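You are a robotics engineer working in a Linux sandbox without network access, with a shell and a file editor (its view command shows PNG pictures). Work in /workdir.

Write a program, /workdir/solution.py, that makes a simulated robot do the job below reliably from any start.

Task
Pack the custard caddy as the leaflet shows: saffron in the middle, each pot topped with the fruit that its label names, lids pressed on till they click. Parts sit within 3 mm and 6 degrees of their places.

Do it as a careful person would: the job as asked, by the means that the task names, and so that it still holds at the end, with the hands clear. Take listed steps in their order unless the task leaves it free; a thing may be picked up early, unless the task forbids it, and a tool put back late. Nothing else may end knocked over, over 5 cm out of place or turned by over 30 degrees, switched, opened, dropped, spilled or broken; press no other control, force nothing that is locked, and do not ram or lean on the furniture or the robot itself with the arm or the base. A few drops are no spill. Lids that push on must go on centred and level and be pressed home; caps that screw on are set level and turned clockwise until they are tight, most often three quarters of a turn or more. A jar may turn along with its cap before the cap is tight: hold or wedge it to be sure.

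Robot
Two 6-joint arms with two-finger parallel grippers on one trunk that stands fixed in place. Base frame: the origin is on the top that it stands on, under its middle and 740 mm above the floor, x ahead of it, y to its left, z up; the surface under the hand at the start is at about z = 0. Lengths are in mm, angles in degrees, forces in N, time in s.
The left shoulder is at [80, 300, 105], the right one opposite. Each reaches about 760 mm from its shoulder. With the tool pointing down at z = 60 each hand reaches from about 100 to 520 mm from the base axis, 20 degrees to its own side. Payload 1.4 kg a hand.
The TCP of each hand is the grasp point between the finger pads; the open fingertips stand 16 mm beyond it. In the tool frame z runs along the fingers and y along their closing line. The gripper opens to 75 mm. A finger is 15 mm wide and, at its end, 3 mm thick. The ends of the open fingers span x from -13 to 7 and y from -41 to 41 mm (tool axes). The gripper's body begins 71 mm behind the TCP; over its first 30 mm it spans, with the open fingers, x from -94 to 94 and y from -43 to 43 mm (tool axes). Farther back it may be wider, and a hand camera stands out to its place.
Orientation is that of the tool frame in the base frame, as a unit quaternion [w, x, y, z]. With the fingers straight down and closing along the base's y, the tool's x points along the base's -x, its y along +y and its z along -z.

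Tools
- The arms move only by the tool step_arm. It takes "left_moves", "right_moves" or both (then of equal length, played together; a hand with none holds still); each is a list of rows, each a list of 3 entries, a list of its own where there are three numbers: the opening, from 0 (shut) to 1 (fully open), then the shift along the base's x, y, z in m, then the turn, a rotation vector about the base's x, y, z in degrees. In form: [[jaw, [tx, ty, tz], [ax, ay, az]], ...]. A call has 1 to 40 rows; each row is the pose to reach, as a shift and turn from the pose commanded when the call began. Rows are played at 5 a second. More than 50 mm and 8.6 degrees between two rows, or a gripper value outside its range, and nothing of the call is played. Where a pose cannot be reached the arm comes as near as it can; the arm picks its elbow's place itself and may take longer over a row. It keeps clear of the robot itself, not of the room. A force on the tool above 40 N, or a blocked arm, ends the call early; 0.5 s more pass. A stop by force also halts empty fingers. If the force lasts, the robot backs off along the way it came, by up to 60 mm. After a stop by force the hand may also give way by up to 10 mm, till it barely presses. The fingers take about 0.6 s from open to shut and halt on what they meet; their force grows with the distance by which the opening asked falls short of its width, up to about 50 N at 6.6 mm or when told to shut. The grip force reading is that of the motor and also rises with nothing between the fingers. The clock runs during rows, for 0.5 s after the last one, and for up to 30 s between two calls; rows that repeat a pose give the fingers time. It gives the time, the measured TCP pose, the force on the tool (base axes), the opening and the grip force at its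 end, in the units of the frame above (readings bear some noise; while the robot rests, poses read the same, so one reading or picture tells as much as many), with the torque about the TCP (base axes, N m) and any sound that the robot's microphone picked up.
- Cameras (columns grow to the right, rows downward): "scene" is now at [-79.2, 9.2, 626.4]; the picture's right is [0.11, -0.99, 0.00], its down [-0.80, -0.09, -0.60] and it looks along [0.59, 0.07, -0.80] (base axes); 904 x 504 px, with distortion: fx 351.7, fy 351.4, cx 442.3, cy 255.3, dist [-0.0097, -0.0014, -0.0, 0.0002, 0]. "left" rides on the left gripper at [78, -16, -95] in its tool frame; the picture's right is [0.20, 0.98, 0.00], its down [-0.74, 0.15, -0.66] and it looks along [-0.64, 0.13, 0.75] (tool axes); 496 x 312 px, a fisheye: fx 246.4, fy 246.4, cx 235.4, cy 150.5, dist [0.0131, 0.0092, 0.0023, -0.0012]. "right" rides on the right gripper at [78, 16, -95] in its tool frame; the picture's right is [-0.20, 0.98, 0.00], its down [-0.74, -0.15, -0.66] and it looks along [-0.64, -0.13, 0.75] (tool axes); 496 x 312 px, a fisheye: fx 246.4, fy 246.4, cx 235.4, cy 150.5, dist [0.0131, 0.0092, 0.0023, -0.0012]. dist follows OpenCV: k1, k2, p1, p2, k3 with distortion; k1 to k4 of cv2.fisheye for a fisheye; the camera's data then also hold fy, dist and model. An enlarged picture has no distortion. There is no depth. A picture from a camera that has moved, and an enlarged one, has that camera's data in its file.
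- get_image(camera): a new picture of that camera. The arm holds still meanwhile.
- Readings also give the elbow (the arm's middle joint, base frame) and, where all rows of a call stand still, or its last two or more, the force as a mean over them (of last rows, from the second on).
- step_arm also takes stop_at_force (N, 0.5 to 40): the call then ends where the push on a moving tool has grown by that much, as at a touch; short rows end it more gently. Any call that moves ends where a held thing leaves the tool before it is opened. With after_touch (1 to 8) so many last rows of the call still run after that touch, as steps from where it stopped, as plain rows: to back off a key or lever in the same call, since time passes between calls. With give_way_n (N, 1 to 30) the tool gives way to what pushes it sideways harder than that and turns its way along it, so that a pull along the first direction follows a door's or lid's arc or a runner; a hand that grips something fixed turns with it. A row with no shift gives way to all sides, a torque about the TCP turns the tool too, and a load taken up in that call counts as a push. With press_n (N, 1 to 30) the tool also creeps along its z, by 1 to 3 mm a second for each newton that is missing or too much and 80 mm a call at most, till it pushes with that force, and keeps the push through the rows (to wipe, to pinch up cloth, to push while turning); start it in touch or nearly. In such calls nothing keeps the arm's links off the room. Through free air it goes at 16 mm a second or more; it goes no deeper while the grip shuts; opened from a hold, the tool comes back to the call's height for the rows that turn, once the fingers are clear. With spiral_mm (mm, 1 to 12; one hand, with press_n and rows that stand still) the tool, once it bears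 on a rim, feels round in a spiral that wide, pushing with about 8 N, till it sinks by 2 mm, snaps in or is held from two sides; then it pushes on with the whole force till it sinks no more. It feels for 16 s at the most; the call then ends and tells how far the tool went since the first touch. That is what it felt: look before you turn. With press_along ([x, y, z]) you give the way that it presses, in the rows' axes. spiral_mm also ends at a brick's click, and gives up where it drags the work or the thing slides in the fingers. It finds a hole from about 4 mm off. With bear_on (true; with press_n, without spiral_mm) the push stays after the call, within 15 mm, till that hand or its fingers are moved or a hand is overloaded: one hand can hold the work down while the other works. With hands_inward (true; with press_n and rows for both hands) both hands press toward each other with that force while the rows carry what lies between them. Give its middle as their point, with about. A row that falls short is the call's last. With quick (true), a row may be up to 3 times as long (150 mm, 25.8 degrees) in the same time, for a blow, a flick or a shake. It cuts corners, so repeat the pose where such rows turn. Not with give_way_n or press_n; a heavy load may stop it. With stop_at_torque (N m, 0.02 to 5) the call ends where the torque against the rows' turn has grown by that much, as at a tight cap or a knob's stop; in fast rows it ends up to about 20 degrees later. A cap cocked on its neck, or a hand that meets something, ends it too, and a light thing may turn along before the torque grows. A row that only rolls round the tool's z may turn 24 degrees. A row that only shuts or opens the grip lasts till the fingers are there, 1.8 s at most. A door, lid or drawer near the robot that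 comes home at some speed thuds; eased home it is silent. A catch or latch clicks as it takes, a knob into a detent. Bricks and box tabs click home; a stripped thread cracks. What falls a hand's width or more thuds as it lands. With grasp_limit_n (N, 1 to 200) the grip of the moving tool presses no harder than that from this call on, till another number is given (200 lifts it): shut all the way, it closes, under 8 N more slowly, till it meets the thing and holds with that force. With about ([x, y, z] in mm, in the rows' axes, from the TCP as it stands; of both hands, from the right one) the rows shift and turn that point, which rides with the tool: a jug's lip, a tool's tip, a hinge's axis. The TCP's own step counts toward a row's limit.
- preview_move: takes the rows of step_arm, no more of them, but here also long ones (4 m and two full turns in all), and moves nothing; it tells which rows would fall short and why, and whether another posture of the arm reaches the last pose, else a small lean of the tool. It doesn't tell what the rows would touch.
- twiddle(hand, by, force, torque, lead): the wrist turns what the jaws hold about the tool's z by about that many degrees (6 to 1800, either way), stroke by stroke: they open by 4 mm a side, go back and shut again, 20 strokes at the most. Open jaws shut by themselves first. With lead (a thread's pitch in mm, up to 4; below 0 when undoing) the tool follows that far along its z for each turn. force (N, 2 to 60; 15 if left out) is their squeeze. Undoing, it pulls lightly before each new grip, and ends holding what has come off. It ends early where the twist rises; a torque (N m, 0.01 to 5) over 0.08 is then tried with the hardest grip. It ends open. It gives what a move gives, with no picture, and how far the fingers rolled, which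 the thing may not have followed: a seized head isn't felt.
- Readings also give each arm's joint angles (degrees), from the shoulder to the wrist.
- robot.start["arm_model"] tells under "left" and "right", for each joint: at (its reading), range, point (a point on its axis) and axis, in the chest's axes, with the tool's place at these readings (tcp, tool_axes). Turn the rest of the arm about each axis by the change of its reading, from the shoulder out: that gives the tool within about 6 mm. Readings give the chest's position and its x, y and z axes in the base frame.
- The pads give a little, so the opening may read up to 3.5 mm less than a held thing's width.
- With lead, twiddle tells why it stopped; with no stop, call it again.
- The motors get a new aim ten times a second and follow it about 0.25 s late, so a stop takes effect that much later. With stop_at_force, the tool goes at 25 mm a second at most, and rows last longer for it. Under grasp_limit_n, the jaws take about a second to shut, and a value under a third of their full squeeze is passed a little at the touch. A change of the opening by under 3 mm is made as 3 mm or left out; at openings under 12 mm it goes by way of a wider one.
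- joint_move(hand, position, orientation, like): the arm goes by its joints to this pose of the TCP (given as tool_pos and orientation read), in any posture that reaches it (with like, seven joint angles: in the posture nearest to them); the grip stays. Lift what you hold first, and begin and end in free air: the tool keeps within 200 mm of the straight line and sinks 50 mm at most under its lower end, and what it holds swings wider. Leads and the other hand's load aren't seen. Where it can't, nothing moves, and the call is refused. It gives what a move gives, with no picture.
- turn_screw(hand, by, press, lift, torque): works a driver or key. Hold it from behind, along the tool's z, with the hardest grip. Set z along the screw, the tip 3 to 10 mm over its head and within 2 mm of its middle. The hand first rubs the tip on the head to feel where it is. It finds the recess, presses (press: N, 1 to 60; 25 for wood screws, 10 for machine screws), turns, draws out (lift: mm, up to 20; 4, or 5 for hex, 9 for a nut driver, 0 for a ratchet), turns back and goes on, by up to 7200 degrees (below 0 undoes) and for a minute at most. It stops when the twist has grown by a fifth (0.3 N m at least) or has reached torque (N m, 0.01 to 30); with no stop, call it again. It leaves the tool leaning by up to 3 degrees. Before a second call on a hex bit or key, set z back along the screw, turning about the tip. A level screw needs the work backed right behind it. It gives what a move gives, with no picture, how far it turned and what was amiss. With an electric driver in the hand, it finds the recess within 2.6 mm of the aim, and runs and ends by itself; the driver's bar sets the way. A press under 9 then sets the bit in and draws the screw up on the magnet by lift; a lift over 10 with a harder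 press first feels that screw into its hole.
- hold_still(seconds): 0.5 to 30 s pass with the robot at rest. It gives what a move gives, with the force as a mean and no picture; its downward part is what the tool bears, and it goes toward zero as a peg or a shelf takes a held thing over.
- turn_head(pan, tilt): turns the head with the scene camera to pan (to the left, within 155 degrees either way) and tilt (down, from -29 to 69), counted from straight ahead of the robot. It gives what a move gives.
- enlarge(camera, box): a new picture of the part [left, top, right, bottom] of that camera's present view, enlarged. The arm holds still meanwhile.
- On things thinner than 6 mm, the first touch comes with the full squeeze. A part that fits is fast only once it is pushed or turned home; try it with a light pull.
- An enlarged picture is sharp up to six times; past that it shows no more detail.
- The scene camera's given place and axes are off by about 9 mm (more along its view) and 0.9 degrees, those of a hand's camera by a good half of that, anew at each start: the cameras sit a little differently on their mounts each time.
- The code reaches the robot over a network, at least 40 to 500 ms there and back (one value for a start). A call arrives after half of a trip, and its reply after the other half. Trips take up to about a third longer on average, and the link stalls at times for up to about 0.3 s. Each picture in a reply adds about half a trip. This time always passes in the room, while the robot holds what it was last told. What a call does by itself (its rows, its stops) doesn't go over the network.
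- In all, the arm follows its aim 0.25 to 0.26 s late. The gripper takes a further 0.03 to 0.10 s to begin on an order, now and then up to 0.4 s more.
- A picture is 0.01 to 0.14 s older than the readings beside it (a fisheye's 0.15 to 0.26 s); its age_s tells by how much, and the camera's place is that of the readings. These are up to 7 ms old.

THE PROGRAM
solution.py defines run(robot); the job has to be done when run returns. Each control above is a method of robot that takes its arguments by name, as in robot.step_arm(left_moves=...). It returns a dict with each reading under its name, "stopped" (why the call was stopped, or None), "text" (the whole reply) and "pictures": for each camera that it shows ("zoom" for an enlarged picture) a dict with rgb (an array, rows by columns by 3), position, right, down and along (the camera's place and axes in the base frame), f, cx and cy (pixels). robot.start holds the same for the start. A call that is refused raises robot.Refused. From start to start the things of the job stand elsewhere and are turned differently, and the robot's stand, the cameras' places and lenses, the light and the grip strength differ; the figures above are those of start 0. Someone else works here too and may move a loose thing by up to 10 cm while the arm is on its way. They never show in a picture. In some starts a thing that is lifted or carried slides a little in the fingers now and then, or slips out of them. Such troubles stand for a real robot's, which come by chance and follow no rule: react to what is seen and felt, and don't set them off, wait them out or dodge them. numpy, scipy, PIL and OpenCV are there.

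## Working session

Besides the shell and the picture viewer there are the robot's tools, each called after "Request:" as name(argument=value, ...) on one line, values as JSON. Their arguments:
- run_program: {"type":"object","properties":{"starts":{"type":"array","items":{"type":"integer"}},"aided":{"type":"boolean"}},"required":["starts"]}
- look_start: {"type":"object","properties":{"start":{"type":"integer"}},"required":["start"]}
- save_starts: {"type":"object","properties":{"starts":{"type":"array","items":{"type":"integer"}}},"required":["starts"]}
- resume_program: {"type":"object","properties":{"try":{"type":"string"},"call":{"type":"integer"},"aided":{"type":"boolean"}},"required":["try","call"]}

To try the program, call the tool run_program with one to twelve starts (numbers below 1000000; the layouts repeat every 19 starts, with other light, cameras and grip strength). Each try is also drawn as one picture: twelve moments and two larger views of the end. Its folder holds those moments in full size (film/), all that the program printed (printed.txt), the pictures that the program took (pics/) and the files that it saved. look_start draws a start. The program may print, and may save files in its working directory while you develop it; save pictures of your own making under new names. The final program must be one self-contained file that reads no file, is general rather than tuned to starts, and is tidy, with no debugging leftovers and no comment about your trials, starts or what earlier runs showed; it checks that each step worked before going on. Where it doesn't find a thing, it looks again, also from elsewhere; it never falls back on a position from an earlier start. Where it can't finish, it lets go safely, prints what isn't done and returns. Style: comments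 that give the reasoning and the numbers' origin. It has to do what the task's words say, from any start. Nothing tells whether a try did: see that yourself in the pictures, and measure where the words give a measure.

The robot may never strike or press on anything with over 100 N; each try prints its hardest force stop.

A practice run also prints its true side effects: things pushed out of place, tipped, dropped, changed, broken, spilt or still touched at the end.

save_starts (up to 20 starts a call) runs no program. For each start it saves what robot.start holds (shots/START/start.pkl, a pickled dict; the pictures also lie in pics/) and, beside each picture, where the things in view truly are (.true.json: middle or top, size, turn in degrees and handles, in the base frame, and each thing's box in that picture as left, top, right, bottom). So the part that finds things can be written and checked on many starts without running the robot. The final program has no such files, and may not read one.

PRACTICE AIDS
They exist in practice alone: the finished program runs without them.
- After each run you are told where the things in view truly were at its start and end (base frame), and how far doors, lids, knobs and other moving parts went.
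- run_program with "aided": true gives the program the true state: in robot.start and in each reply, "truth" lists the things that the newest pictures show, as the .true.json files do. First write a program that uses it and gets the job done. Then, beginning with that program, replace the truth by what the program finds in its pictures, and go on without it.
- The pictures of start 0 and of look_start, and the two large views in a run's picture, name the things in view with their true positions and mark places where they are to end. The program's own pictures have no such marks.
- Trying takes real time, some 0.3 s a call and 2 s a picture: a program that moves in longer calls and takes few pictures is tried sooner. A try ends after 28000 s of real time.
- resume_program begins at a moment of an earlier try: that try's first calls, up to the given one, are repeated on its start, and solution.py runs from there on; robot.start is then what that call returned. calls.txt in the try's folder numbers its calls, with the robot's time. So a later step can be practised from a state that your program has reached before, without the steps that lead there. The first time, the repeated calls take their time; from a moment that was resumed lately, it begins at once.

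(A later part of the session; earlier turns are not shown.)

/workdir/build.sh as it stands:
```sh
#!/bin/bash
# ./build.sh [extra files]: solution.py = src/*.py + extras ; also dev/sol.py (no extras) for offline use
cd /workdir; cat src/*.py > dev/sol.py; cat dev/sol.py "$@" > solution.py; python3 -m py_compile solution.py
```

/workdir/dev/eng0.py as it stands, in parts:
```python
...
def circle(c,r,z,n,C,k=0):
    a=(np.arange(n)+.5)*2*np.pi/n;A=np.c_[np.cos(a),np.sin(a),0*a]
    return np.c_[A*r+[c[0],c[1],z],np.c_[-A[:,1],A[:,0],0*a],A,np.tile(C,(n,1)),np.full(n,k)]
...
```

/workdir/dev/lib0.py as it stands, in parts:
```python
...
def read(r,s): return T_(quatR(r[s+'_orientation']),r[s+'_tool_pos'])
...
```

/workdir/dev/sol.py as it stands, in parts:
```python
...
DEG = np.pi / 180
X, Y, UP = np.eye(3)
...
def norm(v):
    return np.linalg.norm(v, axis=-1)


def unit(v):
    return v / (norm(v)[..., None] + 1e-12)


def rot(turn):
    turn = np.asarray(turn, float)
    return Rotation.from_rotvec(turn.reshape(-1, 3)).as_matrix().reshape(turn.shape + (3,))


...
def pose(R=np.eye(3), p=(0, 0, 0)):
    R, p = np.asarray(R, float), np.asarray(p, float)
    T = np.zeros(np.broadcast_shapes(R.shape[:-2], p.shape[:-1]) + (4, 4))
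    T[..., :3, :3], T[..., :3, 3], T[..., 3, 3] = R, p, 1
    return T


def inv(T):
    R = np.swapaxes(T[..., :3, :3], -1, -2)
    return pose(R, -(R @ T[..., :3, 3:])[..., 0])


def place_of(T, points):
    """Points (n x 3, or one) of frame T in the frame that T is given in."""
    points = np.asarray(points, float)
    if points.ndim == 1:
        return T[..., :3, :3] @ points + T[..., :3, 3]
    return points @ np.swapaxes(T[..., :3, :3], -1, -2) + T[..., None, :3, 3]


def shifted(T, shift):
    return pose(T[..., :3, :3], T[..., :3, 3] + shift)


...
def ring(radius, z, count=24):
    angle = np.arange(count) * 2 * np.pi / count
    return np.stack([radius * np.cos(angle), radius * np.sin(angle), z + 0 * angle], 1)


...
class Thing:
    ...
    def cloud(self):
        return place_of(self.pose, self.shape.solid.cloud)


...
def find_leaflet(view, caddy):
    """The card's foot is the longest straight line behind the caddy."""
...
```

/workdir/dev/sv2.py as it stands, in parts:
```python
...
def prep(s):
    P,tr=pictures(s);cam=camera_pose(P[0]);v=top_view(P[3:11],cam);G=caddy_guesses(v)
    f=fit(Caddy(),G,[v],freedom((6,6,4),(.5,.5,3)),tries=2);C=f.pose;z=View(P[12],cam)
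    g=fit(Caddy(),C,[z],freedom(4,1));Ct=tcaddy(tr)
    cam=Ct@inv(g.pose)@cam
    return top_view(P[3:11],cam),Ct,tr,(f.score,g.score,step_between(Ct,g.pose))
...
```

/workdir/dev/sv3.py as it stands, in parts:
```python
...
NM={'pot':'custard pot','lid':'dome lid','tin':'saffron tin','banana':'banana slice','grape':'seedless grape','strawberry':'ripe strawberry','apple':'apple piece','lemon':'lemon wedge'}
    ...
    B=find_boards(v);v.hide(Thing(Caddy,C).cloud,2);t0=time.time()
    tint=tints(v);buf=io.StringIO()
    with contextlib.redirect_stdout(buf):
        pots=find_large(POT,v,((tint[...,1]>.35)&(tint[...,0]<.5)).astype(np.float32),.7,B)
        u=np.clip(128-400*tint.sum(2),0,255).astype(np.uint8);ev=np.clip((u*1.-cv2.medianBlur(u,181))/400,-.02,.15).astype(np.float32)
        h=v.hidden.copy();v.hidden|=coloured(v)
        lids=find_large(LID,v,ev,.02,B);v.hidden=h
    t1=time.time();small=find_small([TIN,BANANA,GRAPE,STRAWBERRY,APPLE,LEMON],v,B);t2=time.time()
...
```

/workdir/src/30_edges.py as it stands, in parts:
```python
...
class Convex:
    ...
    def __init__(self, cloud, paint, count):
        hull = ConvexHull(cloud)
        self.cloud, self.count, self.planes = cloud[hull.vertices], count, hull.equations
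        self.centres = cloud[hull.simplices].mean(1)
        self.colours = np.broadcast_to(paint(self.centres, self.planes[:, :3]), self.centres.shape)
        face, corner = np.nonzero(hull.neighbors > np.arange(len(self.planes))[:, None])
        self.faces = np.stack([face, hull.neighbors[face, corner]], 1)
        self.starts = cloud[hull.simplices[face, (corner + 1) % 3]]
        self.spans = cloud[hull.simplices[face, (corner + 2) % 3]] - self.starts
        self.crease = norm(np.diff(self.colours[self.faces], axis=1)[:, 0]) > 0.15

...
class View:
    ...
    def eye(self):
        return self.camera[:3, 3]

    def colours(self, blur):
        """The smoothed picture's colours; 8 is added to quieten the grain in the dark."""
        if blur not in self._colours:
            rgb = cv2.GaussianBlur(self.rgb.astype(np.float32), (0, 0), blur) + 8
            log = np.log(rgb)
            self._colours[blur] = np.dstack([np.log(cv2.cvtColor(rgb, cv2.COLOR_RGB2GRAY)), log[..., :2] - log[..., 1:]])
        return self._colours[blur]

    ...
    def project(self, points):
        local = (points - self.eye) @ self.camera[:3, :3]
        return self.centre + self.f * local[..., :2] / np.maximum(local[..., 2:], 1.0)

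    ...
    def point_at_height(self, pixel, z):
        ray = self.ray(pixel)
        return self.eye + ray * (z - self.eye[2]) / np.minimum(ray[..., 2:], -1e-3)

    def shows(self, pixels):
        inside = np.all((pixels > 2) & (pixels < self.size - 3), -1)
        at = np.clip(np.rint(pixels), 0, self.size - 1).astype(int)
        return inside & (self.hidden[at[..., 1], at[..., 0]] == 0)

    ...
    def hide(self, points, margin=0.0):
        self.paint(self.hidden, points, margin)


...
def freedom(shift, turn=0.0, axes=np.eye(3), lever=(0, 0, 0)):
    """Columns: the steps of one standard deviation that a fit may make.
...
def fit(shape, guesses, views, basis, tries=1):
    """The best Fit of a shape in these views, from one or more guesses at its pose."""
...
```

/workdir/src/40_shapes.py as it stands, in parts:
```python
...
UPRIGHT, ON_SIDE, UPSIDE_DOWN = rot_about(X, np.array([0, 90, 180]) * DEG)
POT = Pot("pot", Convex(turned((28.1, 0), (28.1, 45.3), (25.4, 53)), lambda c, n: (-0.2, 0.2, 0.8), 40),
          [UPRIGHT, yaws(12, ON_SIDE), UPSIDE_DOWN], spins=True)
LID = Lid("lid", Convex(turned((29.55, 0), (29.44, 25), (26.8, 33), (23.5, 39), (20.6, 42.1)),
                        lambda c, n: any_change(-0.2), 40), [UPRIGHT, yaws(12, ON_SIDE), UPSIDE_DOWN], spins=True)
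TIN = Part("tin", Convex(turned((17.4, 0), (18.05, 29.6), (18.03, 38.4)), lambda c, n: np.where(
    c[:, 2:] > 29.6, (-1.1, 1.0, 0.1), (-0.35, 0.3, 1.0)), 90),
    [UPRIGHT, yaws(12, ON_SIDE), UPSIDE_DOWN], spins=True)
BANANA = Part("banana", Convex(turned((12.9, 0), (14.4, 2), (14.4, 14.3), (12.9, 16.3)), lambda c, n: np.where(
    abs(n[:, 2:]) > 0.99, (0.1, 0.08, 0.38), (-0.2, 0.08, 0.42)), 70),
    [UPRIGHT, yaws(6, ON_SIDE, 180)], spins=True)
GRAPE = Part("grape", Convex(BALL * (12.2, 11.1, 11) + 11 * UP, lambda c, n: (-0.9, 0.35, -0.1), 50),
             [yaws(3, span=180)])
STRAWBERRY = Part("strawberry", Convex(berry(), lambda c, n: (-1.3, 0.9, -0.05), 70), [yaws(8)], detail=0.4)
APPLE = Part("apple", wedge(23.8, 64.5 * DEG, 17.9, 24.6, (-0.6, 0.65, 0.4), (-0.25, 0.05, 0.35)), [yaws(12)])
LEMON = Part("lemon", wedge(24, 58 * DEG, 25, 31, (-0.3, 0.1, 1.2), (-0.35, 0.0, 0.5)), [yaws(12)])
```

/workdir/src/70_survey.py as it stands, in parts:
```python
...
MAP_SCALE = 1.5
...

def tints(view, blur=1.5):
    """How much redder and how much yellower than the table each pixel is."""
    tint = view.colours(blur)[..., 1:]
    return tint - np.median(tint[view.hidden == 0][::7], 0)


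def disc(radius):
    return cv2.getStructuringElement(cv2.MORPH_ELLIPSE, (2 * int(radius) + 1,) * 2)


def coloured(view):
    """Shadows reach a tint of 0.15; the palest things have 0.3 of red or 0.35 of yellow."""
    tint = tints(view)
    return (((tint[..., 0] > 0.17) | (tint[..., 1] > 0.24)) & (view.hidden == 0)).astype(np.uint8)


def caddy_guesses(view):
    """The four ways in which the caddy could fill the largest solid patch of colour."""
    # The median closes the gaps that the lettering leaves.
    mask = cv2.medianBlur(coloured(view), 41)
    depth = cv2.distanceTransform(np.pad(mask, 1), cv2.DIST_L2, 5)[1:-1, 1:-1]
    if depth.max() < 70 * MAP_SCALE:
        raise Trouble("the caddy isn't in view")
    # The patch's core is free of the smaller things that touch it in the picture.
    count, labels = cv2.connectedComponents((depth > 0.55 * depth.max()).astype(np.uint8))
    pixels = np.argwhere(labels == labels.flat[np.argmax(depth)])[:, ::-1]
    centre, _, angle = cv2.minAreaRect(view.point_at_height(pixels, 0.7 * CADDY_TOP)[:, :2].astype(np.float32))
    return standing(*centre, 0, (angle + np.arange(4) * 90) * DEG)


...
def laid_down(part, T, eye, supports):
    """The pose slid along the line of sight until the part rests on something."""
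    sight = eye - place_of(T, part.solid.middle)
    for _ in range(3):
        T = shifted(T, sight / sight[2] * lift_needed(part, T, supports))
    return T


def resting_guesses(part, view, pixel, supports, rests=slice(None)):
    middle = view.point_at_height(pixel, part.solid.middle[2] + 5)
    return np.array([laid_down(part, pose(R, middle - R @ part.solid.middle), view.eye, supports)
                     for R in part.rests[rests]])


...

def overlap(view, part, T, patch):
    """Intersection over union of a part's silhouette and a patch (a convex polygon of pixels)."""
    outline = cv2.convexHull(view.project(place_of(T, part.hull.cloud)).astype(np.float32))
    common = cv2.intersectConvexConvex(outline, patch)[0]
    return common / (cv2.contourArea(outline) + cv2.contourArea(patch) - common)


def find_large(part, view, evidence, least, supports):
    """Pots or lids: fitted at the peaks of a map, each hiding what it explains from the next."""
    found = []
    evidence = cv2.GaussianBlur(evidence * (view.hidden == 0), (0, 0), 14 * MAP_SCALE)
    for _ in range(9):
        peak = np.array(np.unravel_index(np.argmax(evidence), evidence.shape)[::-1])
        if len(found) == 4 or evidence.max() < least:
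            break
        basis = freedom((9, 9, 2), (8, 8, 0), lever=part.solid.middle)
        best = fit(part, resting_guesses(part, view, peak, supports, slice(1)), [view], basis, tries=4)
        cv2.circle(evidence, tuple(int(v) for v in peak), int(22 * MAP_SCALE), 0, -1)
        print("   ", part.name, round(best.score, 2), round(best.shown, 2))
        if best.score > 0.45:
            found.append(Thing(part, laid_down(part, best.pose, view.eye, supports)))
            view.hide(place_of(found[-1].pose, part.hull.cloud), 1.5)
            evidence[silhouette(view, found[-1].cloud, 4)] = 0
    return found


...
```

```bash
cd /workdir && python3 - <<'E'
s=open('src/40_shapes.py').read()
for a,b in {"(-0.35, 0.3, 1.0)":"(-0.45, 0.3, 1.1)","(0.1, 0.08, 0.38)":"(0.15, 0.06, 0.32)","(-0.2, 0.08, 0.42)":"(-0.1, 0.09, 0.42)","(-0.9, 0.35, -0.1)":"(-1.1, 0.5, -0.12)","(-1.3, 0.9, -0.05)":"(-1.3, 0.95, 0.0)","(-0.6, 0.65, 0.4)":"(-0.7, 0.7, 0.36)","(-0.25, 0.05, 0.35)":"(-0.1, 0.06, 0.3)","(-0.2, 0.2, 0.8)":"(-0.1, 0.16, 0.7)","(-1.1, 1.0, 0.1)":"(-1.0, 0.9, 0.14)"}.items():
    assert a in s,a
    s=s.replace(a,b)
open('src/40_shapes.py','w').write(s)
s=open('src/70_survey.py').read()
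a=s.index("def find_large")
s=s[:a]+'''def likeness(view, tint, part, T):
    """How well the hues of the faces that show agree with the picture, from 0 to 1."""
    hull = part.hull
    sight = unit(place_of(inv(T), view.eye) - hull.centres)
    weights = hull.areas * np.maximum(np.sum(sight * hull.planes[:, :3], 1), 0)
    pixels = view.project(place_of(T, 0.85 * hull.centres + 0.15 * part.solid.middle))
    weights = weights * view.shows(pixels)
    seen = cv2.remap(tint, pixels[None].astype(np.float32), None, cv2.INTER_LINEAR)[0]
    wanted = hull.colours[:, 1:]
    misfit = norm(seen - wanted) / (0.06 + 0.3 * norm(wanted))
    return weights @ np.exp(-0.5 * misfit ** 2) / (weights.sum() + 1e-9)


def find_large(part, count, view, evidence, supports):
    """Pots or lids: fitted at the peaks of a map, each hiding what it explains from the next."""
    found, basis = [], freedom((5, 5, 2), (8, 8, 0), lever=part.solid.middle)
    for _ in range(count + 5):
        smooth = cv2.GaussianBlur(cv2.resize(evidence * (view.hidden == 0), None, fx=1 / 3, fy=1 / 3,
                                             interpolation=cv2.INTER_AREA), (0, 0), 5 * MAP_SCALE)
        if len(found) == count or smooth.max() < 0.4:
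            break
        peak = 3 * np.array(np.unravel_index(np.argmax(smooth), smooth.shape)[::-1]) + 1
        guesses = resting_guesses(part, view, peak, supports)
        best = fit(part, shifted(guesses[0], np.vstack([[0, 0, 0], ring(10, 0, 6)])), [view], basis)
        if best.score < 0.5:
            best = max(best, fit(part, guesses, [view], freedom(6, 8, lever=part.solid.middle), tries=2),
                       key=lambda f: f.score)
        print("   ", part.name, "%.2f:%.2f" % (smooth.max(), best.score))
        evidence = cv2.circle(evidence.copy(), peak.tolist(), int(18 * MAP_SCALE), 0, -1)
        if best.score > 0.42:
            found.append(Thing(part, laid_down(part, best.pose, view.eye, supports)))
            view.hide(place_of(found[-1].pose, part.hull.cloud), 1.5)
    return found


def find_small(parts, view, supports):
    """Each patch of colour is tried as each part; the best matches are handed out first."""
    tint = tints(view)
    mask = cv2.morphologyEx(coloured(view), cv2.MORPH_OPEN, disc(4 * MAP_SCALE))
    patches = [cv2.convexHull(c).astype(np.float32)
               for c in cv2.findContours(mask, cv2.RETR_EXTERNAL, cv2.CHAIN_APPROX_SIMPLE)[0]]
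    matches = []
    for k, patch in enumerate(patches):
        moments = cv2.moments(patch)
        pixel = np.array([moments["m10"], moments["m01"]]) / moments["m00"]
        for part in parts:
            def worth(T):
                return overlap(view, part, T, patch) * likeness(view, tint, part, T)
            guesses = sorted(resting_guesses(part, view, pixel, supports), key=worth)[-5:]
            if worth(guesses[-1]) > 0.1:
                fits = [fit(part, T, [view], freedom((3, 3, 2), 10, lever=part.solid.middle)) for T in guesses]
                matches += [(f.score * worth(f.pose), k, part, f.pose) for f in fits]
    found, used = [], set()
    for value, k, part, T in sorted(matches, key=lambda m: -m[0]):
        if value > 0.1 and not {k, part} & used:
            used |= {k, part}
            found.append(Thing(part, laid_down(part, T, view.eye, supports)))
            found[-1].info = (value, 0, max([m[0] for m in matches if m[1] == k and m[2] is not part], default=0), max([m[0] for m in matches if m[1] != k and m[2] is part], default=0))
    return found
'''
open('src/70_survey.py','w').write(s)
s=open('src/30_edges.py').read()
s=s.replace('''        self.centres = cloud[hull.simplices].mean(1)
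''','''        a, b, c = cloud[hull.simplices.T]
        self.centres, self.areas = (a + b + c) / 3, norm(np.cross(b - a, c - a)) / 2
''')
open('src/30_edges.py','w').write(s)
s=open('dev/sv3.py').read()
s=s.replace("find_large(POT,v,((tint[...,1]>.35)&(tint[...,0]<.5)).astype(np.float32),.7,B)","find_large(POT,4,v,((tint[...,1]>.35)&(tint[...,0]<.5)).astype(np.float32)*.6,B)")
s=s.replace("np.clip((u*1.-cv2.medianBlur(u,181))/400,-.02,.15)","np.clip((u*1.-cv2.medianBlur(u,181))/400/.06,-.3,1)")
s=s.replace("""        h=v.hidden.copy();v.hidden|=coloured(v)
        lids=find_large(LID,v,ev,.02,B);v.hidden=h""","""        lids=find_large(LID,4,v,ev,B)
    v.hidden[:]=h""").replace("        u=np.clip(128","        h=v.hidden.copy();u=np.clip(128")
open('dev/sv3.py','w').write(s)
E
./build.sh; cd dev; python3 sv3.py
```

```text
95 0.55:0.64 0.55:0.60 0.54:0.65 0.54:0.63 0.88:0.24 0.77:0.80 0.74:0.83 0.73:0.79 0.69:0.32 0.68:0.82 | 1/1 2/1 2/1 1/1 3/0 3/0 2/0 2/0 3.9 2.4
     app 1/4 (0.74 0.09 0.08) ban 1/-1 (0.70 0.06 0.03) gra 7/16 (0.47 0.04 0.00) lem  (0.34 0.03 0.08) str 2/4 (0.73 0.08 0.09) tin 2/-0 (0.62 0.08 0.08)
96 0.54:0.62 0.53:0.57 0.52:0.65 0.51:0.60 0.82:0.30 0.81:0.34 0.80:0.70 0.78:0.79 0.78:0.20 0.73:0.78 0.70:0.81 | 1/0 1/1 1/2 1/-2 1/-1 1/0 1/0 1/0 4.4 2.4
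     app 0/1 (0.57 0.22 0.08) ban 2/-11 (0.60 0.08 0.22) gra 0/10 (0.61 0.06 0.00) lem  (0.48 0.07 0.04) str 1/12 (0.65 0.10 0.08) tin 1/0 (0.44 0.08 0.10)
97 0.55:0.62 0.55:0.61 0.54:0.58 0.54:0.60 0.87:0.87 0.81:0.21 0.71:0.78 0.70:0.82 0.68:0.80 | 2/1 3/0 1/1 3/1 1/0 1/1 2/0 2/0 2.8 2.3
     app 2/3 (0.39 0.15 0.17) ban 2/4 (0.71 0.17 0.15) gra 2/-25 (0.55 0.04 0.00) lem  (0.32 0.03 0.06) str 1/13 (0.71 0.09 0.14)
98 0.55:0.59 0.55:0.64 0.55:0.66 0.53:0.64 0.96:0.20 0.81:0.60 0.77:0.65 0.73:0.29 0.72:0.12 0.72:0.78 0.69:0.76 | 1/1 3/1 2/1 3/-0 2/-1 4/-1 3/0 3/0 5.0 1.8
     app 3/5 (0.61 0.19 0.13) ban 2/2 (0.71 0.13 0.19) gra 1/10 (0.70 0.03 0.00) lem  (0.38 0.03 0.06) str 1/5 (0.78 0.07 0.09) tin 4/0 (0.57 0.09 0.06)
99 0.55:0.64 0.54:0.61 0.54:0.62 0.54:0.67 0.98:0.23 0.75:0.32 0.75:0.81 0.73:0.79 0.72:0.76 0.68:0.79 | 1/1 1/1 1/0 1/1 1/0 1/0 2/1 1/0 3.9 1.8
     app 3/3 (0.60 0.04 0.06) ban 3/-6 (0.58 0.06 0.04) gra 1/6 (0.65 0.05 0.00) lem  (0.37 0.04 0.03) str 1/8 (0.69 0.09 0.08) tin 1/0 (0.54 0.08 0.09)
100 0.55:0.65 0.55:0.64 0.55:0.58 0.54:0.63 0.91:0.29 0.84:0.75 0.81:0.80 0.80:0.77 0.79:0.78 | 4/1 2/1 2/1 2/1 3/0 3/-0 2/0 2/0 2.7 2.3
     app 1/1 (0.70 0.09 0.14) ban 3/2 (0.68 0.14 0.04) gra 2/12 (0.55 0.05 0.00) lem  (0.36 0.04 0.04) str 2/7 (0.70 0.08 0.09) tin 2/1 (0.26 0.05 0.05)
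101 0.55:0.60 0.55:0.60 0.55:0.58 0.54:0.57 0.86:0.65 0.85:0.80 0.83:0.77 0.83:0.75 | 2/1 4/1 4/2 3/1 2/1 3/0 2/0 2/0 1.7 1.9
     app 3/-1 (0.57 0.05 0.11) ban 4/-2 (0.50 0.11 0.00) gra 0/10 (0.63 0.05 0.00) lem 3/2 (0.27 0.00 0.05) str 3/8 (0.66 0.06 0.05) tin 1/1 (0.45 0.05 0.05)
102 0.55:0.63 0.55:0.61 0.55:0.58 0.54:0.59 0.84:0.68 0.80:0.74 0.80:0.80 0.77:0.76 | 1/1 0/1 1/1 1/1 1/0 1/0 1/1 1/0 2.1 1.5
     app 1/2 (0.55 0.22 0.07) ban 1/1 (0.68 0.06 0.22) gra 1/14 (0.51 0.05 0.00) lem 3/4 (0.29 0.02 0.06) str 2/11 (0.68 0.07 0.05) tin 1/0 (0.33 0.04 0.05)
103 0.55:0.66 0.55:0.59 0.55:0.62 0.54:0.64 0.86:0.83 0.77:0.11 0.75:0.09 0.73:0.76 0.72:0.24 0.70:0.77 0.68:0.80 | 1/1 2/0 2/1 2/1 1/1 2/0 2/0 1/0 4.4 2.0
     app 2/2 (0.32 0.14 0.07) gra 2/11 (0.67 0.04 0.00) lem  (0.37 0.03 0.05) str 2/2 (0.73 0.07 0.07) tin 2/0 (0.48 0.07 0.04)
104 0.55:0.63 0.55:0.62 0.54:0.65 0.53:0.66 0.88:0.27 0.81:0.70 0.76:0.82 0.73:0.80 0.71:0.77 | 2/1 3/1 2/0 2/0 2/0 3/0 2/0 2/1 3.0 2.5
     app 2/2 (0.60 0.04 0.08) ban 4/51 (0.49 0.08 0.04) gra 1/13 (0.47 0.06 0.00) lem  (0.33 0.03 0.08) str 1/1 (0.73 0.07 0.06) tin 2/-0 (0.63 0.08 0.05)
105 0.55:0.62 0.55:0.59 0.54:0.57 0.54:0.61 0.90:0.39 0.82:0.79 0.82:0.71 0.77:0.77 0.76:0.79 | 2/1 3/2 1/1 2/1 1/0 1/-0 1/1 1/0 3.5 2.6
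     app 0/1 (0.58 0.05 0.16) ban 1/2 (0.67 0.16 0.05) gra 0/13 (0.53 0.05 0.00) lem 3/4 (0.45 0.02 0.05) str 1/11 (0.68 0.11 0.05) tin 1/1 (0.35 0.03 0.11)
106 0.55:0.58 0.55:0.62 0.54:0.63 0.52:0.58 0.82:0.58 0.75:0.73 0.74:0.76 0.73:0.78 | 2/2 0/1 1/0 2/-3 0/0 1/0 1/0 1/0 2.0 2.0
     app 1/2 (0.54 0.12 0.15) ban 1/2 (0.70 0.15 0.03) gra 0/16 (0.58 0.04 0.00) lem  (0.28 0.03 0.03) str 2/14 (0.65 0.06 0.12) tin 1/1 (0.54 0.07 0.06)
107 0.55:0.59 0.55:0.58 0.55:0.63 0.52:0.62 0.82:0.74 0.82:0.65 0.77:0.80 0.77:0.78 | 0/0 1/0 1/1 1/-2 0/0 1/-0 1/0 1/0 1.6 1.4
     app 0/2 (0.69 0.12 0.17) ban 1/4 (0.75 0.17 0.00) gra 1/12 (0.69 0.04 0.00) lem 3/3 (0.46 0.02 0.14) str 1/0 (0.72 0.06 0.12) tin 1/0 (0.36 0.14 0.06)
108 0.55:0.59 0.54:0.58 0.54:0.62 0.52:0.63 0.82:0.66 0.72:0.20 0.72:0.80 0.71:0.81 0.70:0.74 | 2/1 3/2 1/0 2/-2 2/-0 1/0 2/1 1/0 2.8 1.5
     app 1/2 (0.61 0.06 0.17) ban 3/2 (0.65 0.17 0.03) gra 1/15 (0.62 0.05 0.00) lem  (0.36 0.04 0.05) str 1/15 (0.61 0.07 0.06) tin 2/-0 (0.46 0.03 0.03)
109 0.55:0.59 0.55:0.63 0.54:0.62 0.54:0.63 0.77:0.80 0.75:0.80 0.74:0.07 0.72:0.79 0.71:0.75 | 2/1 2/1 2/1 2/0 2/0 2/0 1/0 1/1 3.2 1.8
     app 1/3 (0.58 0.22 0.11) ban 2/-0 (0.60 0.11 0.22) gra 2/10 (0.64 0.05 0.00) lem  (0.24 0.03 0.08) str 1/18 (0.58 0.05 0.08) tin 2/0 (0.51 0.08 0.02)
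110 0.55:0.64 0.54:0.57 0.54:0.60 0.54:0.61 0.87:0.36 0.76:0.72 0.76:0.79 0.71:0.79 0.71:0.75 | 1/1 1/1 1/1 0/1 1/0 1/0 1/0 1/1 2.9 1.8
     ban 1/2 (0.72 0.13 0.04) gra 1/13 (0.43 0.05 0.00) lem  (0.38 0.04 0.04) str 2/17 (0.68 0.10 0.05) tin 1/1 (0.28 0.04 0.10)
111 0.55:0.68 0.55:0.59 0.54:0.64 0.54:0.57 0.82:0.82 0.79:0.77 0.77:0.81 0.75:0.78 | 4/1 4/2 4/1 2/1 3/0 2/0 3/0 2/0 1.9 1.7
     app 2/-2 (0.58 0.12 0.07) ban 3/-5 (0.35 0.06 0.12) gra 2/7 (0.54 0.05 0.00) lem  (0.47 0.08 0.03) str 2/13 (0.61 0.07 0.05) tin 2/0 (0.46 0.05 0.04)
112 0.55:0.59 0.55:0.62 0.55:0.60 0.54:0.60 0.81:0.83 0.75:0.71 0.72:0.79 0.72:0.23 0.69:0.43 | 2/0 0/1 0/1 0/0 1/0 1/0 1/0 301/79 4.8 3.2
     app 1/2 (0.65 0.13 0.16) ban 1/2 (0.69 0.16 0.13) gra 1/11 (0.53 0.05 0.00) lem  (0.33 0.03 0.05) str 1/6 (0.79 0.14 0.05) tin 1/0 (0.26 0.05 0.14)
113 0.55:0.66 0.55:0.62 0.54:0.61 0.54:0.62 0.85:0.83 0.83:0.84 0.82:0.35 0.80:0.41 0.77:0.78 0.77:0.21 0.77:0.37 0.72:0.77 | 2/1 1/1 1/1 1/0 1/0 1/1 1/0 1/0 4.6 1.5
     app 1/2 (0.61 0.07 0.19) ban 1/2 (0.69 0.19 0.00) gra 1/11 (0.64 0.05 0.00) lem 4/5 (0.24 0.01 0.04) str 1/13 (0.69 0.06 0.07) tin 1/1 (0.42 0.04 0.06)
```

```bash
cd /workdir/dev && cat > sv5.py <<'E'
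from sv3 import *
ims=[];big=[]
for s,n in ((97,'tin'),(103,'banana'),(110,'apple'),(104,'banana'),(100,'tin'),(112,'tin'),(95,'grape')):
    v,C,tr,info=prep(s);L=find_leaflet(v,C)
    for l in L: v.hide(l.cloud,6)
    v.hide(Thing(Caddy,C).cloud,2)
    t=[t for t in tr if t['name']==NM[n]][0];print(t);c=v.project(np.array(t['centre'],float)).astype(int)
    im=np.clip(v.rgb[...,::-1]*(170/np.median(v.rgb,(0,1))[::-1]),0,255).astype(np.uint8);m=coloured(v)
    cv2.drawContours(im,cv2.findContours(m,cv2.RETR_LIST,cv2.CHAIN_APPROX_SIMPLE)[0],-1,(255,0,0),1)
    ims.append(cv2.resize(cv2.getRectSubPix(im,(130,130),c.tolist()),None,fx=2,fy=2))
    if s in (103,112):
        tint=tints(v);u=np.clip(128-400*tint.sum(2),0,255).astype(np.uint8);ev=np.clip((u*1.-cv2.medianBlur(u,181))/400/.06,-.3,1)*(v.hidden==0)
        big.append(cv2.cvtColor(cv2.resize(((ev+.3)*190).astype(np.uint8),(910,357),interpolation=cv2.INTER_AREA),cv2.COLOR_GRAY2BGR))
cv2.imwrite('../tmp/m0.png',np.vstack([np.hstack(ims),np.hstack(big)]))
E
python3 sv5.py
```

```text
{'name': 'saffron tin', 'centre': [232.0, 136.0, 24.0], 'size': [36.0, 36.0, 39.0], 'yaw': 38.0, 'tilt': 20, 'foot_top_z': [-2.0, 50.0]}
{'name': 'banana slice', 'centre': [234.0, 219.0, 13.0], 'size': [29.0, 29.0, 16.0], 'yaw': -95.0, 'tilt': 25, 'foot_top_z': [-1.0, 27.0]}
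{'name': 'apple piece', 'centre': [502.0, -389.0, 15.0], 'size': [36.0, 24.0, 22.0], 'yaw': -103.0, 'tilt': 27, 'foot_top_z': [-2.0, 33.0]}
{'name': 'banana slice', 'centre': [288.0, -133.0, 13.0], 'size': [29.0, 29.0, 16.0], 'yaw': 29.0, 'tilt': 25, 'foot_top_z': [-3.0, 29.0]}
{'name': 'saffron tin', 'centre': [216.0, 181.0, 20.0], 'size': [36.0, 36.0, 39.0], 'yaw': -86.0, 'tilt': 0, 'foot_top_z': [0.0, 39.0]}
{'name': 'saffron tin', 'centre': [214.0, 129.0, 25.0], 'size': [36.0, 36.0, 39.0], 'yaw': 175.0, 'tilt': 23, 'foot_top_z': [-1.0, 50.0]}
{'name': 'seedless grape', 'centre': [500.0, -259.0, 11.0], 'size': [25.0, 22.0, 22.0], 'yaw': -29.0, 'tilt': 0, 'foot_top_z': [0.0, 22.0]}
```

View /workdir/tmp/m0.png

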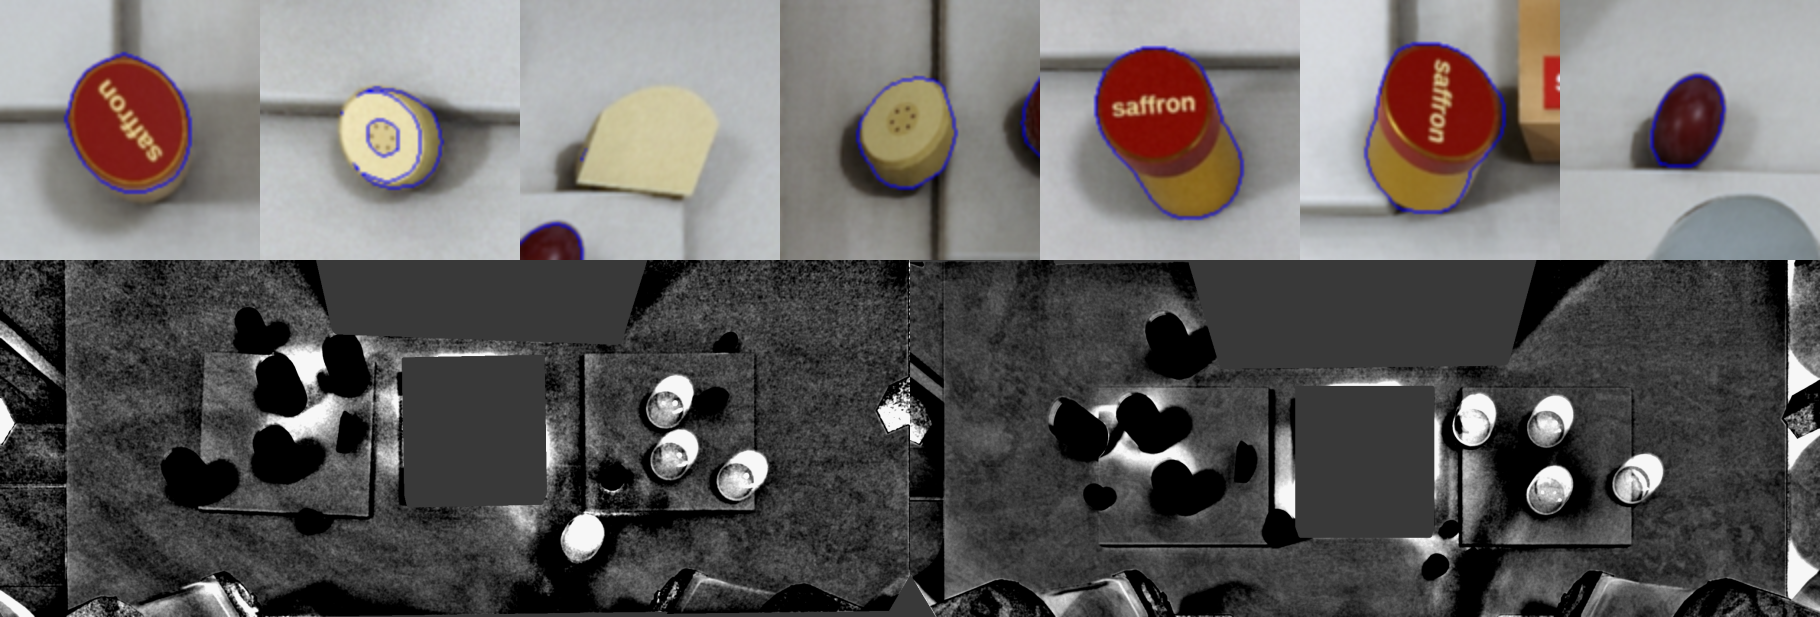

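```bash
cd /workdir && python3 - <<'E'
s=open('src/70_survey.py').read()
a=s.index("def tints(");b=s.index("def caddy_guesses")
s=s[:a]+'''def against_table(view):
    """Each pixel's colour, counted against the white of the table."""
    colours = view.colours(1.5)
    return colours - np.median(colours[::5, ::5][view.hidden[::5, ::5] == 0], 0)


def disc(radius):
    return cv2.getStructuringElement(cv2.MORPH_ELLIPSE, (2 * int(radius) + 1,) * 2)


def coloured(view):
    """Deep shadows can be as yellow as 0.2; the apple's flesh in full light has only 0.17."""
    light, red, yellow = cv2.split(against_table(view))
    mask = (red > 0.17) | (yellow > np.clip(0.15 - 0.25 * light, 0.11, 0.25))
    return (mask & (view.hidden == 0)).astype(np.uint8)


def custard_map(view):
    light, red, yellow = cv2.split(against_table(view))
    return 0.6 * ((yellow > 0.35) & (red < 0.5)).astype(np.float32)


def lid_map(view):
    """The lids are bluer than what lies around them, by about 0.1."""
    blue = -against_table(view)[..., 1:].sum(2)
    around = np.clip(128 + 400 * blue, 0, 255).astype(np.uint8)
    around[cv2.dilate(coloured(view) | view.hidden, disc(4)) > 0] = 128
    return np.clip((blue - (cv2.medianBlur(around, 181) - np.float32(128)) / 400) / 0.06, -0.3, 1)


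'''+s[b:]
a=s.index("def resting_guesses");b=s.index("def overlap")
s=s[:a]+'''def resting_guesses(part, view, pixel, supports, rests):
    """Poses that put a part at this pixel; near a board's edge it may lean, by some 22 degrees."""
    middle, leans = view.point_at_height(pixel, part.solid.middle[2] + 5), [np.eye(3)]
    for thing in supports:
        local = place_of(inv(thing.pose), middle) - thing.shape.solid.middle
        beyond = abs(local[:2]) - thing.shape.solid.half[:2]
        for k in np.flatnonzero((beyond > -12) & (beyond.max() < part.solid.half[0] + 12)):
            leans.append(rot(22 * DEG * np.sign(local[k]) * np.cross(UP, thing.pose[:3, k])))
    return np.array([laid_down(part, pose(lean @ R, middle - lean @ R @ part.solid.middle), view.eye, supports)
                     for lean in leans for R in rests])


'''+s[b:]
a=s.index("def find_large");b=s.index("def find_small")
s=s[:a]+'''def find_large(part, count, view, evidence, supports):
    """Pots or lids: fitted at the peaks of a map, each hiding what it explains from the next.

    They are sought upright first, and only if some are missing in any attitude.
    """
    found, small = [], dict(dsize=None, fx=1 / 3, fy=1 / 3, interpolation=cv2.INTER_AREA)
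    basis = freedom((5, 5, 2), 7, lever=part.solid.middle)
    for rests, spots in ((part.rests[:1], 6), (part.rests[1:], 2)):
        left = evidence.copy()
        for _ in range(count + 6):
            smooth = cv2.GaussianBlur(cv2.resize(left * (view.hidden == 0), **small), (0, 0), 5 * MAP_SCALE)
            if len(found) == count or smooth.max() < 0.4:
                break
            peak = 3 * np.array(np.unravel_index(np.argmax(smooth), smooth.shape)[::-1]) + 1
            cv2.circle(left, peak.tolist(), int(18 * MAP_SCALE), 0, -1)
            guesses = resting_guesses(part, view, peak, supports, rests)
            best = fit(part, shifted(guesses[:, None], ring(7, 0, spots)), [view], basis)
            print("   ", part.name, "%.2f:%.2f" % (smooth.max(), best.score))
            if best.score > 0.47 and best.shown > 0.5:
                found.append(Thing(part, laid_down(part, best.pose, view.eye, supports)))
                view.hide(place_of(found[-1].pose, part.hull.cloud), 1.5)
    return found


'''+s[b:]
s=s.replace("    tint = tints(view)\n","    tint = against_table(view)[..., 1:].copy()\n").replace("resting_guesses(part, view, pixel, supports), key","resting_guesses(part, view, pixel, supports, part.rests), key")
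open('src/70_survey.py','w').write(s)
s=open('dev/sv3.py').read()
a=s.index("    tint=tints");b=s.index("    t1=time")
s=s[:a]+'''    buf=io.StringIO()
    with contextlib.redirect_stdout(buf):
        pots=find_large(POT,4,v,custard_map(v),B);h=v.hidden.copy()
        lids=find_large(LID,4,v,lid_map(v),B)
    v.hidden[:]=h
'''+s[b:]
open('dev/sv3.py','w').write(s)
E
./build.sh; cd dev; python3 sv3.py
```

```text
95 0.55:0.64 0.55:0.61 0.54:0.66 0.54:0.63 0.88:0.16 0.78:0.80 0.75:0.84 0.74:0.79 0.69:0.10 0.69:0.82 | 1/1 2/1 2/1 1/1 3/0 3/0 2/0 2/0 1.5 1.6
     app 1/4 (0.74 0.09 0.08) ban 1/-0 (0.73 0.06 0.03) gra 3/29 (0.50 0.04 0.00) lem  (0.35 0.03 0.09) str 2/5 (0.72 0.08 0.09) tin 2/-0 (0.63 0.09 0.08)
96 0.54:0.62 0.53:0.57 0.52:0.64 0.51:0.70 0.83:0.26 0.82:0.15 0.82:0.23 0.81:0.66 0.78:0.80 0.74:0.78 0.71:0.80 | 1/0 0/1 1/1 5/15 1/-1 1/0 1/0 1/0 1.8 1.9
     app 0/1 (0.59 0.20 0.07) ban 2/-12 (0.63 0.07 0.20) gra 0/10 (0.61 0.06 0.00) lem  (0.48 0.06 0.04) str 1/12 (0.65 0.10 0.08) tin 1/1 (0.43 0.08 0.10)
97 0.55:0.62 0.55:0.61 0.54:0.57 0.54:0.60 0.87:0.86 0.82:0.19 0.79:0.17 0.72:0.78 0.71:0.81 0.70:0.11 0.69:0.80 | 2/1 3/0 1/1 3/1 1/-0 1/1 2/1 2/0 3.6 2.8
     app 2/3 (0.45 0.16 0.08) ban 2/4 (0.72 0.07 0.16) gra 2/-28 (0.53 0.04 0.00) lem  (0.33 0.03 0.07) str 1/13 (0.71 0.10 0.14) tin 2/9 (0.27 0.14 0.10)
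98 0.55:0.61 0.55:0.64 0.55:0.66 0.53:0.64 0.96:0.20 0.82:0.60 0.77:0.73 0.73:0.15 0.73:0.78 0.73:0.11 0.70:0.77 | 2/1 3/1 2/1 3/-0 2/-1 4/-0 3/0 3/1 1.7 1.5
     app 3/5 (0.60 0.19 0.14) ban 2/2 (0.73 0.14 0.19) gra 1/25 (0.69 0.04 0.00) lem  (0.39 0.03 0.06) str 1/5 (0.78 0.07 0.09) tin 4/0 (0.57 0.09 0.06)
99 0.55:0.66 0.54:0.61 0.54:0.63 0.54:0.67 0.98:0.14 0.76:0.81 0.75:0.15 0.74:0.12 0.74:0.79 0.74:0.78 0.70:0.14 0.69:0.79 | 1/0 1/1 1/0 1/0 1/0 1/0 2/1 1/0 1.9 1.6
     app 3/4 (0.59 0.05 0.07) ban 3/-7 (0.64 0.07 0.04) gra 1/24 (0.66 0.05 0.00) lem  (0.35 0.04 0.06) str 1/4 (0.69 0.09 0.07) tin 1/0 (0.55 0.07 0.09)
100 0.55:0.68 0.55:0.64 0.55:0.57 0.54:0.63 0.91:0.22 0.85:0.76 0.82:0.80 0.81:0.79 0.80:0.78 | 4/1 2/1 2/1 2/1 3/0 3/-0 2/0 2/0 1.7 1.6
     app 1/1 (0.70 0.09 0.12) ban 3/2 (0.71 0.12 0.05) gra 2/13 (0.54 0.06 0.00) lem  (0.36 0.05 0.03) str 2/4 (0.69 0.08 0.09) tin 2/1 (0.26 0.05 0.05)
101 0.55:0.60 0.55:0.60 0.55:0.59 0.54:0.57 0.87:0.66 0.86:0.79 0.84:0.76 0.83:0.75 | 2/1 4/1 4/2 3/1 2/1 3/0 2/0 2/0 1.9 1.5
     app 3/-1 (0.58 0.05 0.12) ban 4/-1 (0.61 0.12 0.00) gra 0/26 (0.65 0.05 0.00) lem 3/3 (0.27 0.01 0.05) str 3/8 (0.66 0.06 0.05) tin 1/1 (0.45 0.05 0.05)
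102 0.55:0.64 0.55:0.63 0.55:0.58 0.54:0.59 0.84:0.72 0.81:0.74 0.80:0.80 0.78:0.75 | 1/1 0/1 1/0 1/1 1/1 1/0 1/1 1/0 2.1 1.9
     app 1/2 (0.57 0.21 0.08) ban 1/1 (0.68 0.08 0.21) gra 1/14 (0.52 0.05 0.00) lem 1/1 (0.28 0.01 0.06) str 2/11 (0.68 0.07 0.05) tin 1/0 (0.33 0.04 0.05)
103 0.55:0.65 0.55:0.58 0.55:0.61 0.54:0.64 0.90:0.10 0.86:0.84 0.74:0.75 0.73:0.19 0.71:0.80 0.69:0.80 | 1/1 2/1 2/1 2/1 1/1 2/0 2/0 1/1 1.8 1.6
     app 2/2 (0.54 0.18 0.07) ban 2/-1 (0.60 0.06 0.18) gra 2/27 (0.70 0.04 0.00) lem  (0.39 0.03 0.07) str 2/5 (0.74 0.07 0.08) tin 2/0 (0.47 0.08 0.04)
104 0.55:0.63 0.55:0.64 0.54:0.65 0.53:0.66 0.88:0.19 0.82:0.17 0.81:0.72 0.79:0.11 0.77:0.82 0.74:0.80 0.72:0.78 | 2/1 3/1 2/0 2/1 2/0 3/0 2/0 2/1 2.1 1.8
     app 2/2 (0.59 0.04 0.10) ban 2/2 (0.66 0.10 0.04) gra 1/13 (0.46 0.05 0.00) lem  (0.34 0.02 0.08) str 1/0 (0.73 0.07 0.06) tin 2/-0 (0.65 0.08 0.04)
105 0.55:0.62 0.55:0.59 0.54:0.58 0.54:0.61 0.90:0.22 0.85:0.17 0.83:0.78 0.82:0.74 0.78:0.77 0.77:0.78 | 2/1 2/2 1/1 2/1 1/0 1/0 1/1 1/0 1.9 1.7
     app 0/1 (0.68 0.06 0.18) ban 1/2 (0.72 0.18 0.06) gra 0/14 (0.54 0.05 0.00) lem 3/4 (0.46 0.02 0.04) str 1/15 (0.70 0.11 0.05) tin 1/1 (0.35 0.04 0.11)
106 0.55:0.59 0.55:0.62 0.54:0.64 0.52:0.59 0.82:0.57 0.76:0.72 0.75:0.15 0.75:0.80 0.74:0.77 | 2/2 0/0 0/0 6/18 0/0 1/1 1/1 1/0 1.7 1.6
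     app 1/2 (0.54 0.12 0.12) ban 1/2 (0.71 0.12 0.02) gra 0/16 (0.58 0.04 0.00) lem  (0.29 0.02 0.03) str 2/16 (0.66 0.07 0.12) tin 1/1 (0.54 0.06 0.07)
107 0.55:0.61 0.55:0.59 0.55:0.63 0.52:0.62 0.83:0.74 0.83:0.65 0.78:0.81 0.78:0.77 | 0/1 1/0 1/1 1/-2 0/0 1/-0 1/0 1/0 1.7 1.3
     app 0/2 (0.68 0.12 0.13) ban 1/4 (0.76 0.13 0.00) gra 1/13 (0.69 0.04 0.00) lem 3/3 (0.45 0.02 0.16) str 1/1 (0.72 0.07 0.12) tin 1/0 (0.37 0.16 0.07)
108 0.55:0.59 0.54:0.57 0.54:0.61 0.52:0.64 0.82:0.66 0.73:0.20 0.72:0.80 0.72:0.82 0.72:0.75 | 2/1 3/2 1/1 2/-2 2/-0 1/0 2/1 1/1 1.8 1.5
     app 1/2 (0.61 0.06 0.14) ban 3/2 (0.66 0.14 0.03) gra 1/23 (0.60 0.05 0.00) lem  (0.37 0.04 0.05) str 1/15 (0.61 0.07 0.06) tin 2/-0 (0.46 0.04 0.03)
109 0.55:0.58 0.55:0.63 0.54:0.62 0.54:0.64 0.77:0.80 0.76:0.15 0.76:0.80 0.73:0.79 0.72:0.75 | 3/2 2/1 2/1 2/0 2/0 2/0 1/0 1/1 2.5 2.9
     app 1/3 (0.60 0.23 0.11) ban 2/-0 (0.63 0.11 0.23) gra 2/11 (0.64 0.05 0.00) lem  (0.27 0.02 0.13) str 1/18 (0.58 0.06 0.06) tin 2/0 (0.51 0.07 0.02)
110 0.55:0.66 0.54:0.58 0.54:0.60 0.54:0.60 0.87:0.20 0.78:0.12 0.77:0.72 0.76:0.80 0.72:0.79 0.72:0.76 | 1/1 1/1 1/1 1/1 1/0 1/0 1/0 1/1 1.9 1.6
     app 3/-7 (0.41 0.08 0.14) ban 1/2 (0.75 0.14 0.08) gra 1/13 (0.43 0.05 0.00) lem  (0.40 0.03 0.06) str 2/14 (0.67 0.08 0.05) tin 1/1 (0.28 0.04 0.08)
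111 0.55:0.68 0.55:0.61 0.54:0.64 0.54:0.58 0.82:0.83 0.80:0.77 0.78:0.80 0.76:0.79 | 4/1 3/1 4/1 2/1 3/0 2/0 3/0 2/1 1.4 1.9
     app 2/-2 (0.60 0.12 0.07) ban 3/-1 (0.66 0.07 0.12) gra 2/7 (0.54 0.06 0.00) lem  (0.47 0.08 0.05) str 2/6 (0.60 0.07 0.06) tin 2/0 (0.46 0.06 0.04)
112 0.55:0.60 0.55:0.62 0.55:0.61 0.54:0.59 0.79:0.82 0.77:0.71 0.73:0.78 0.72:0.11 0.70:0.79 | 2/0 0/1 0/1 1/1 1/0 1/0 1/0 1/0 1.5 1.7
     app 1/2 (0.64 0.21 0.16) ban 1/2 (0.74 0.16 0.21) gra 1/27 (0.55 0.05 0.00) lem  (0.35 0.03 0.12) str 1/6 (0.79 0.14 0.05) tin 1/0 (0.27 0.05 0.14)
113 0.55:0.65 0.55:0.62 0.54:0.61 0.54:0.62 0.86:0.85 0.84:0.84 0.83:0.19 0.78:0.13 0.78:0.16 0.77:0.78 0.73:0.78 | 2/1 1/1 1/1 1/0 1/1 1/1 1/0 1/0 1.6 1.5
     app 1/2 (0.61 0.07 0.16) ban 1/2 (0.71 0.16 0.00) gra 1/27 (0.65 0.05 0.00) lem 5/5 (0.23 0.02 0.04) str 1/13 (0.69 0.06 0.07) tin 1/1 (0.43 0.04 0.06)
```

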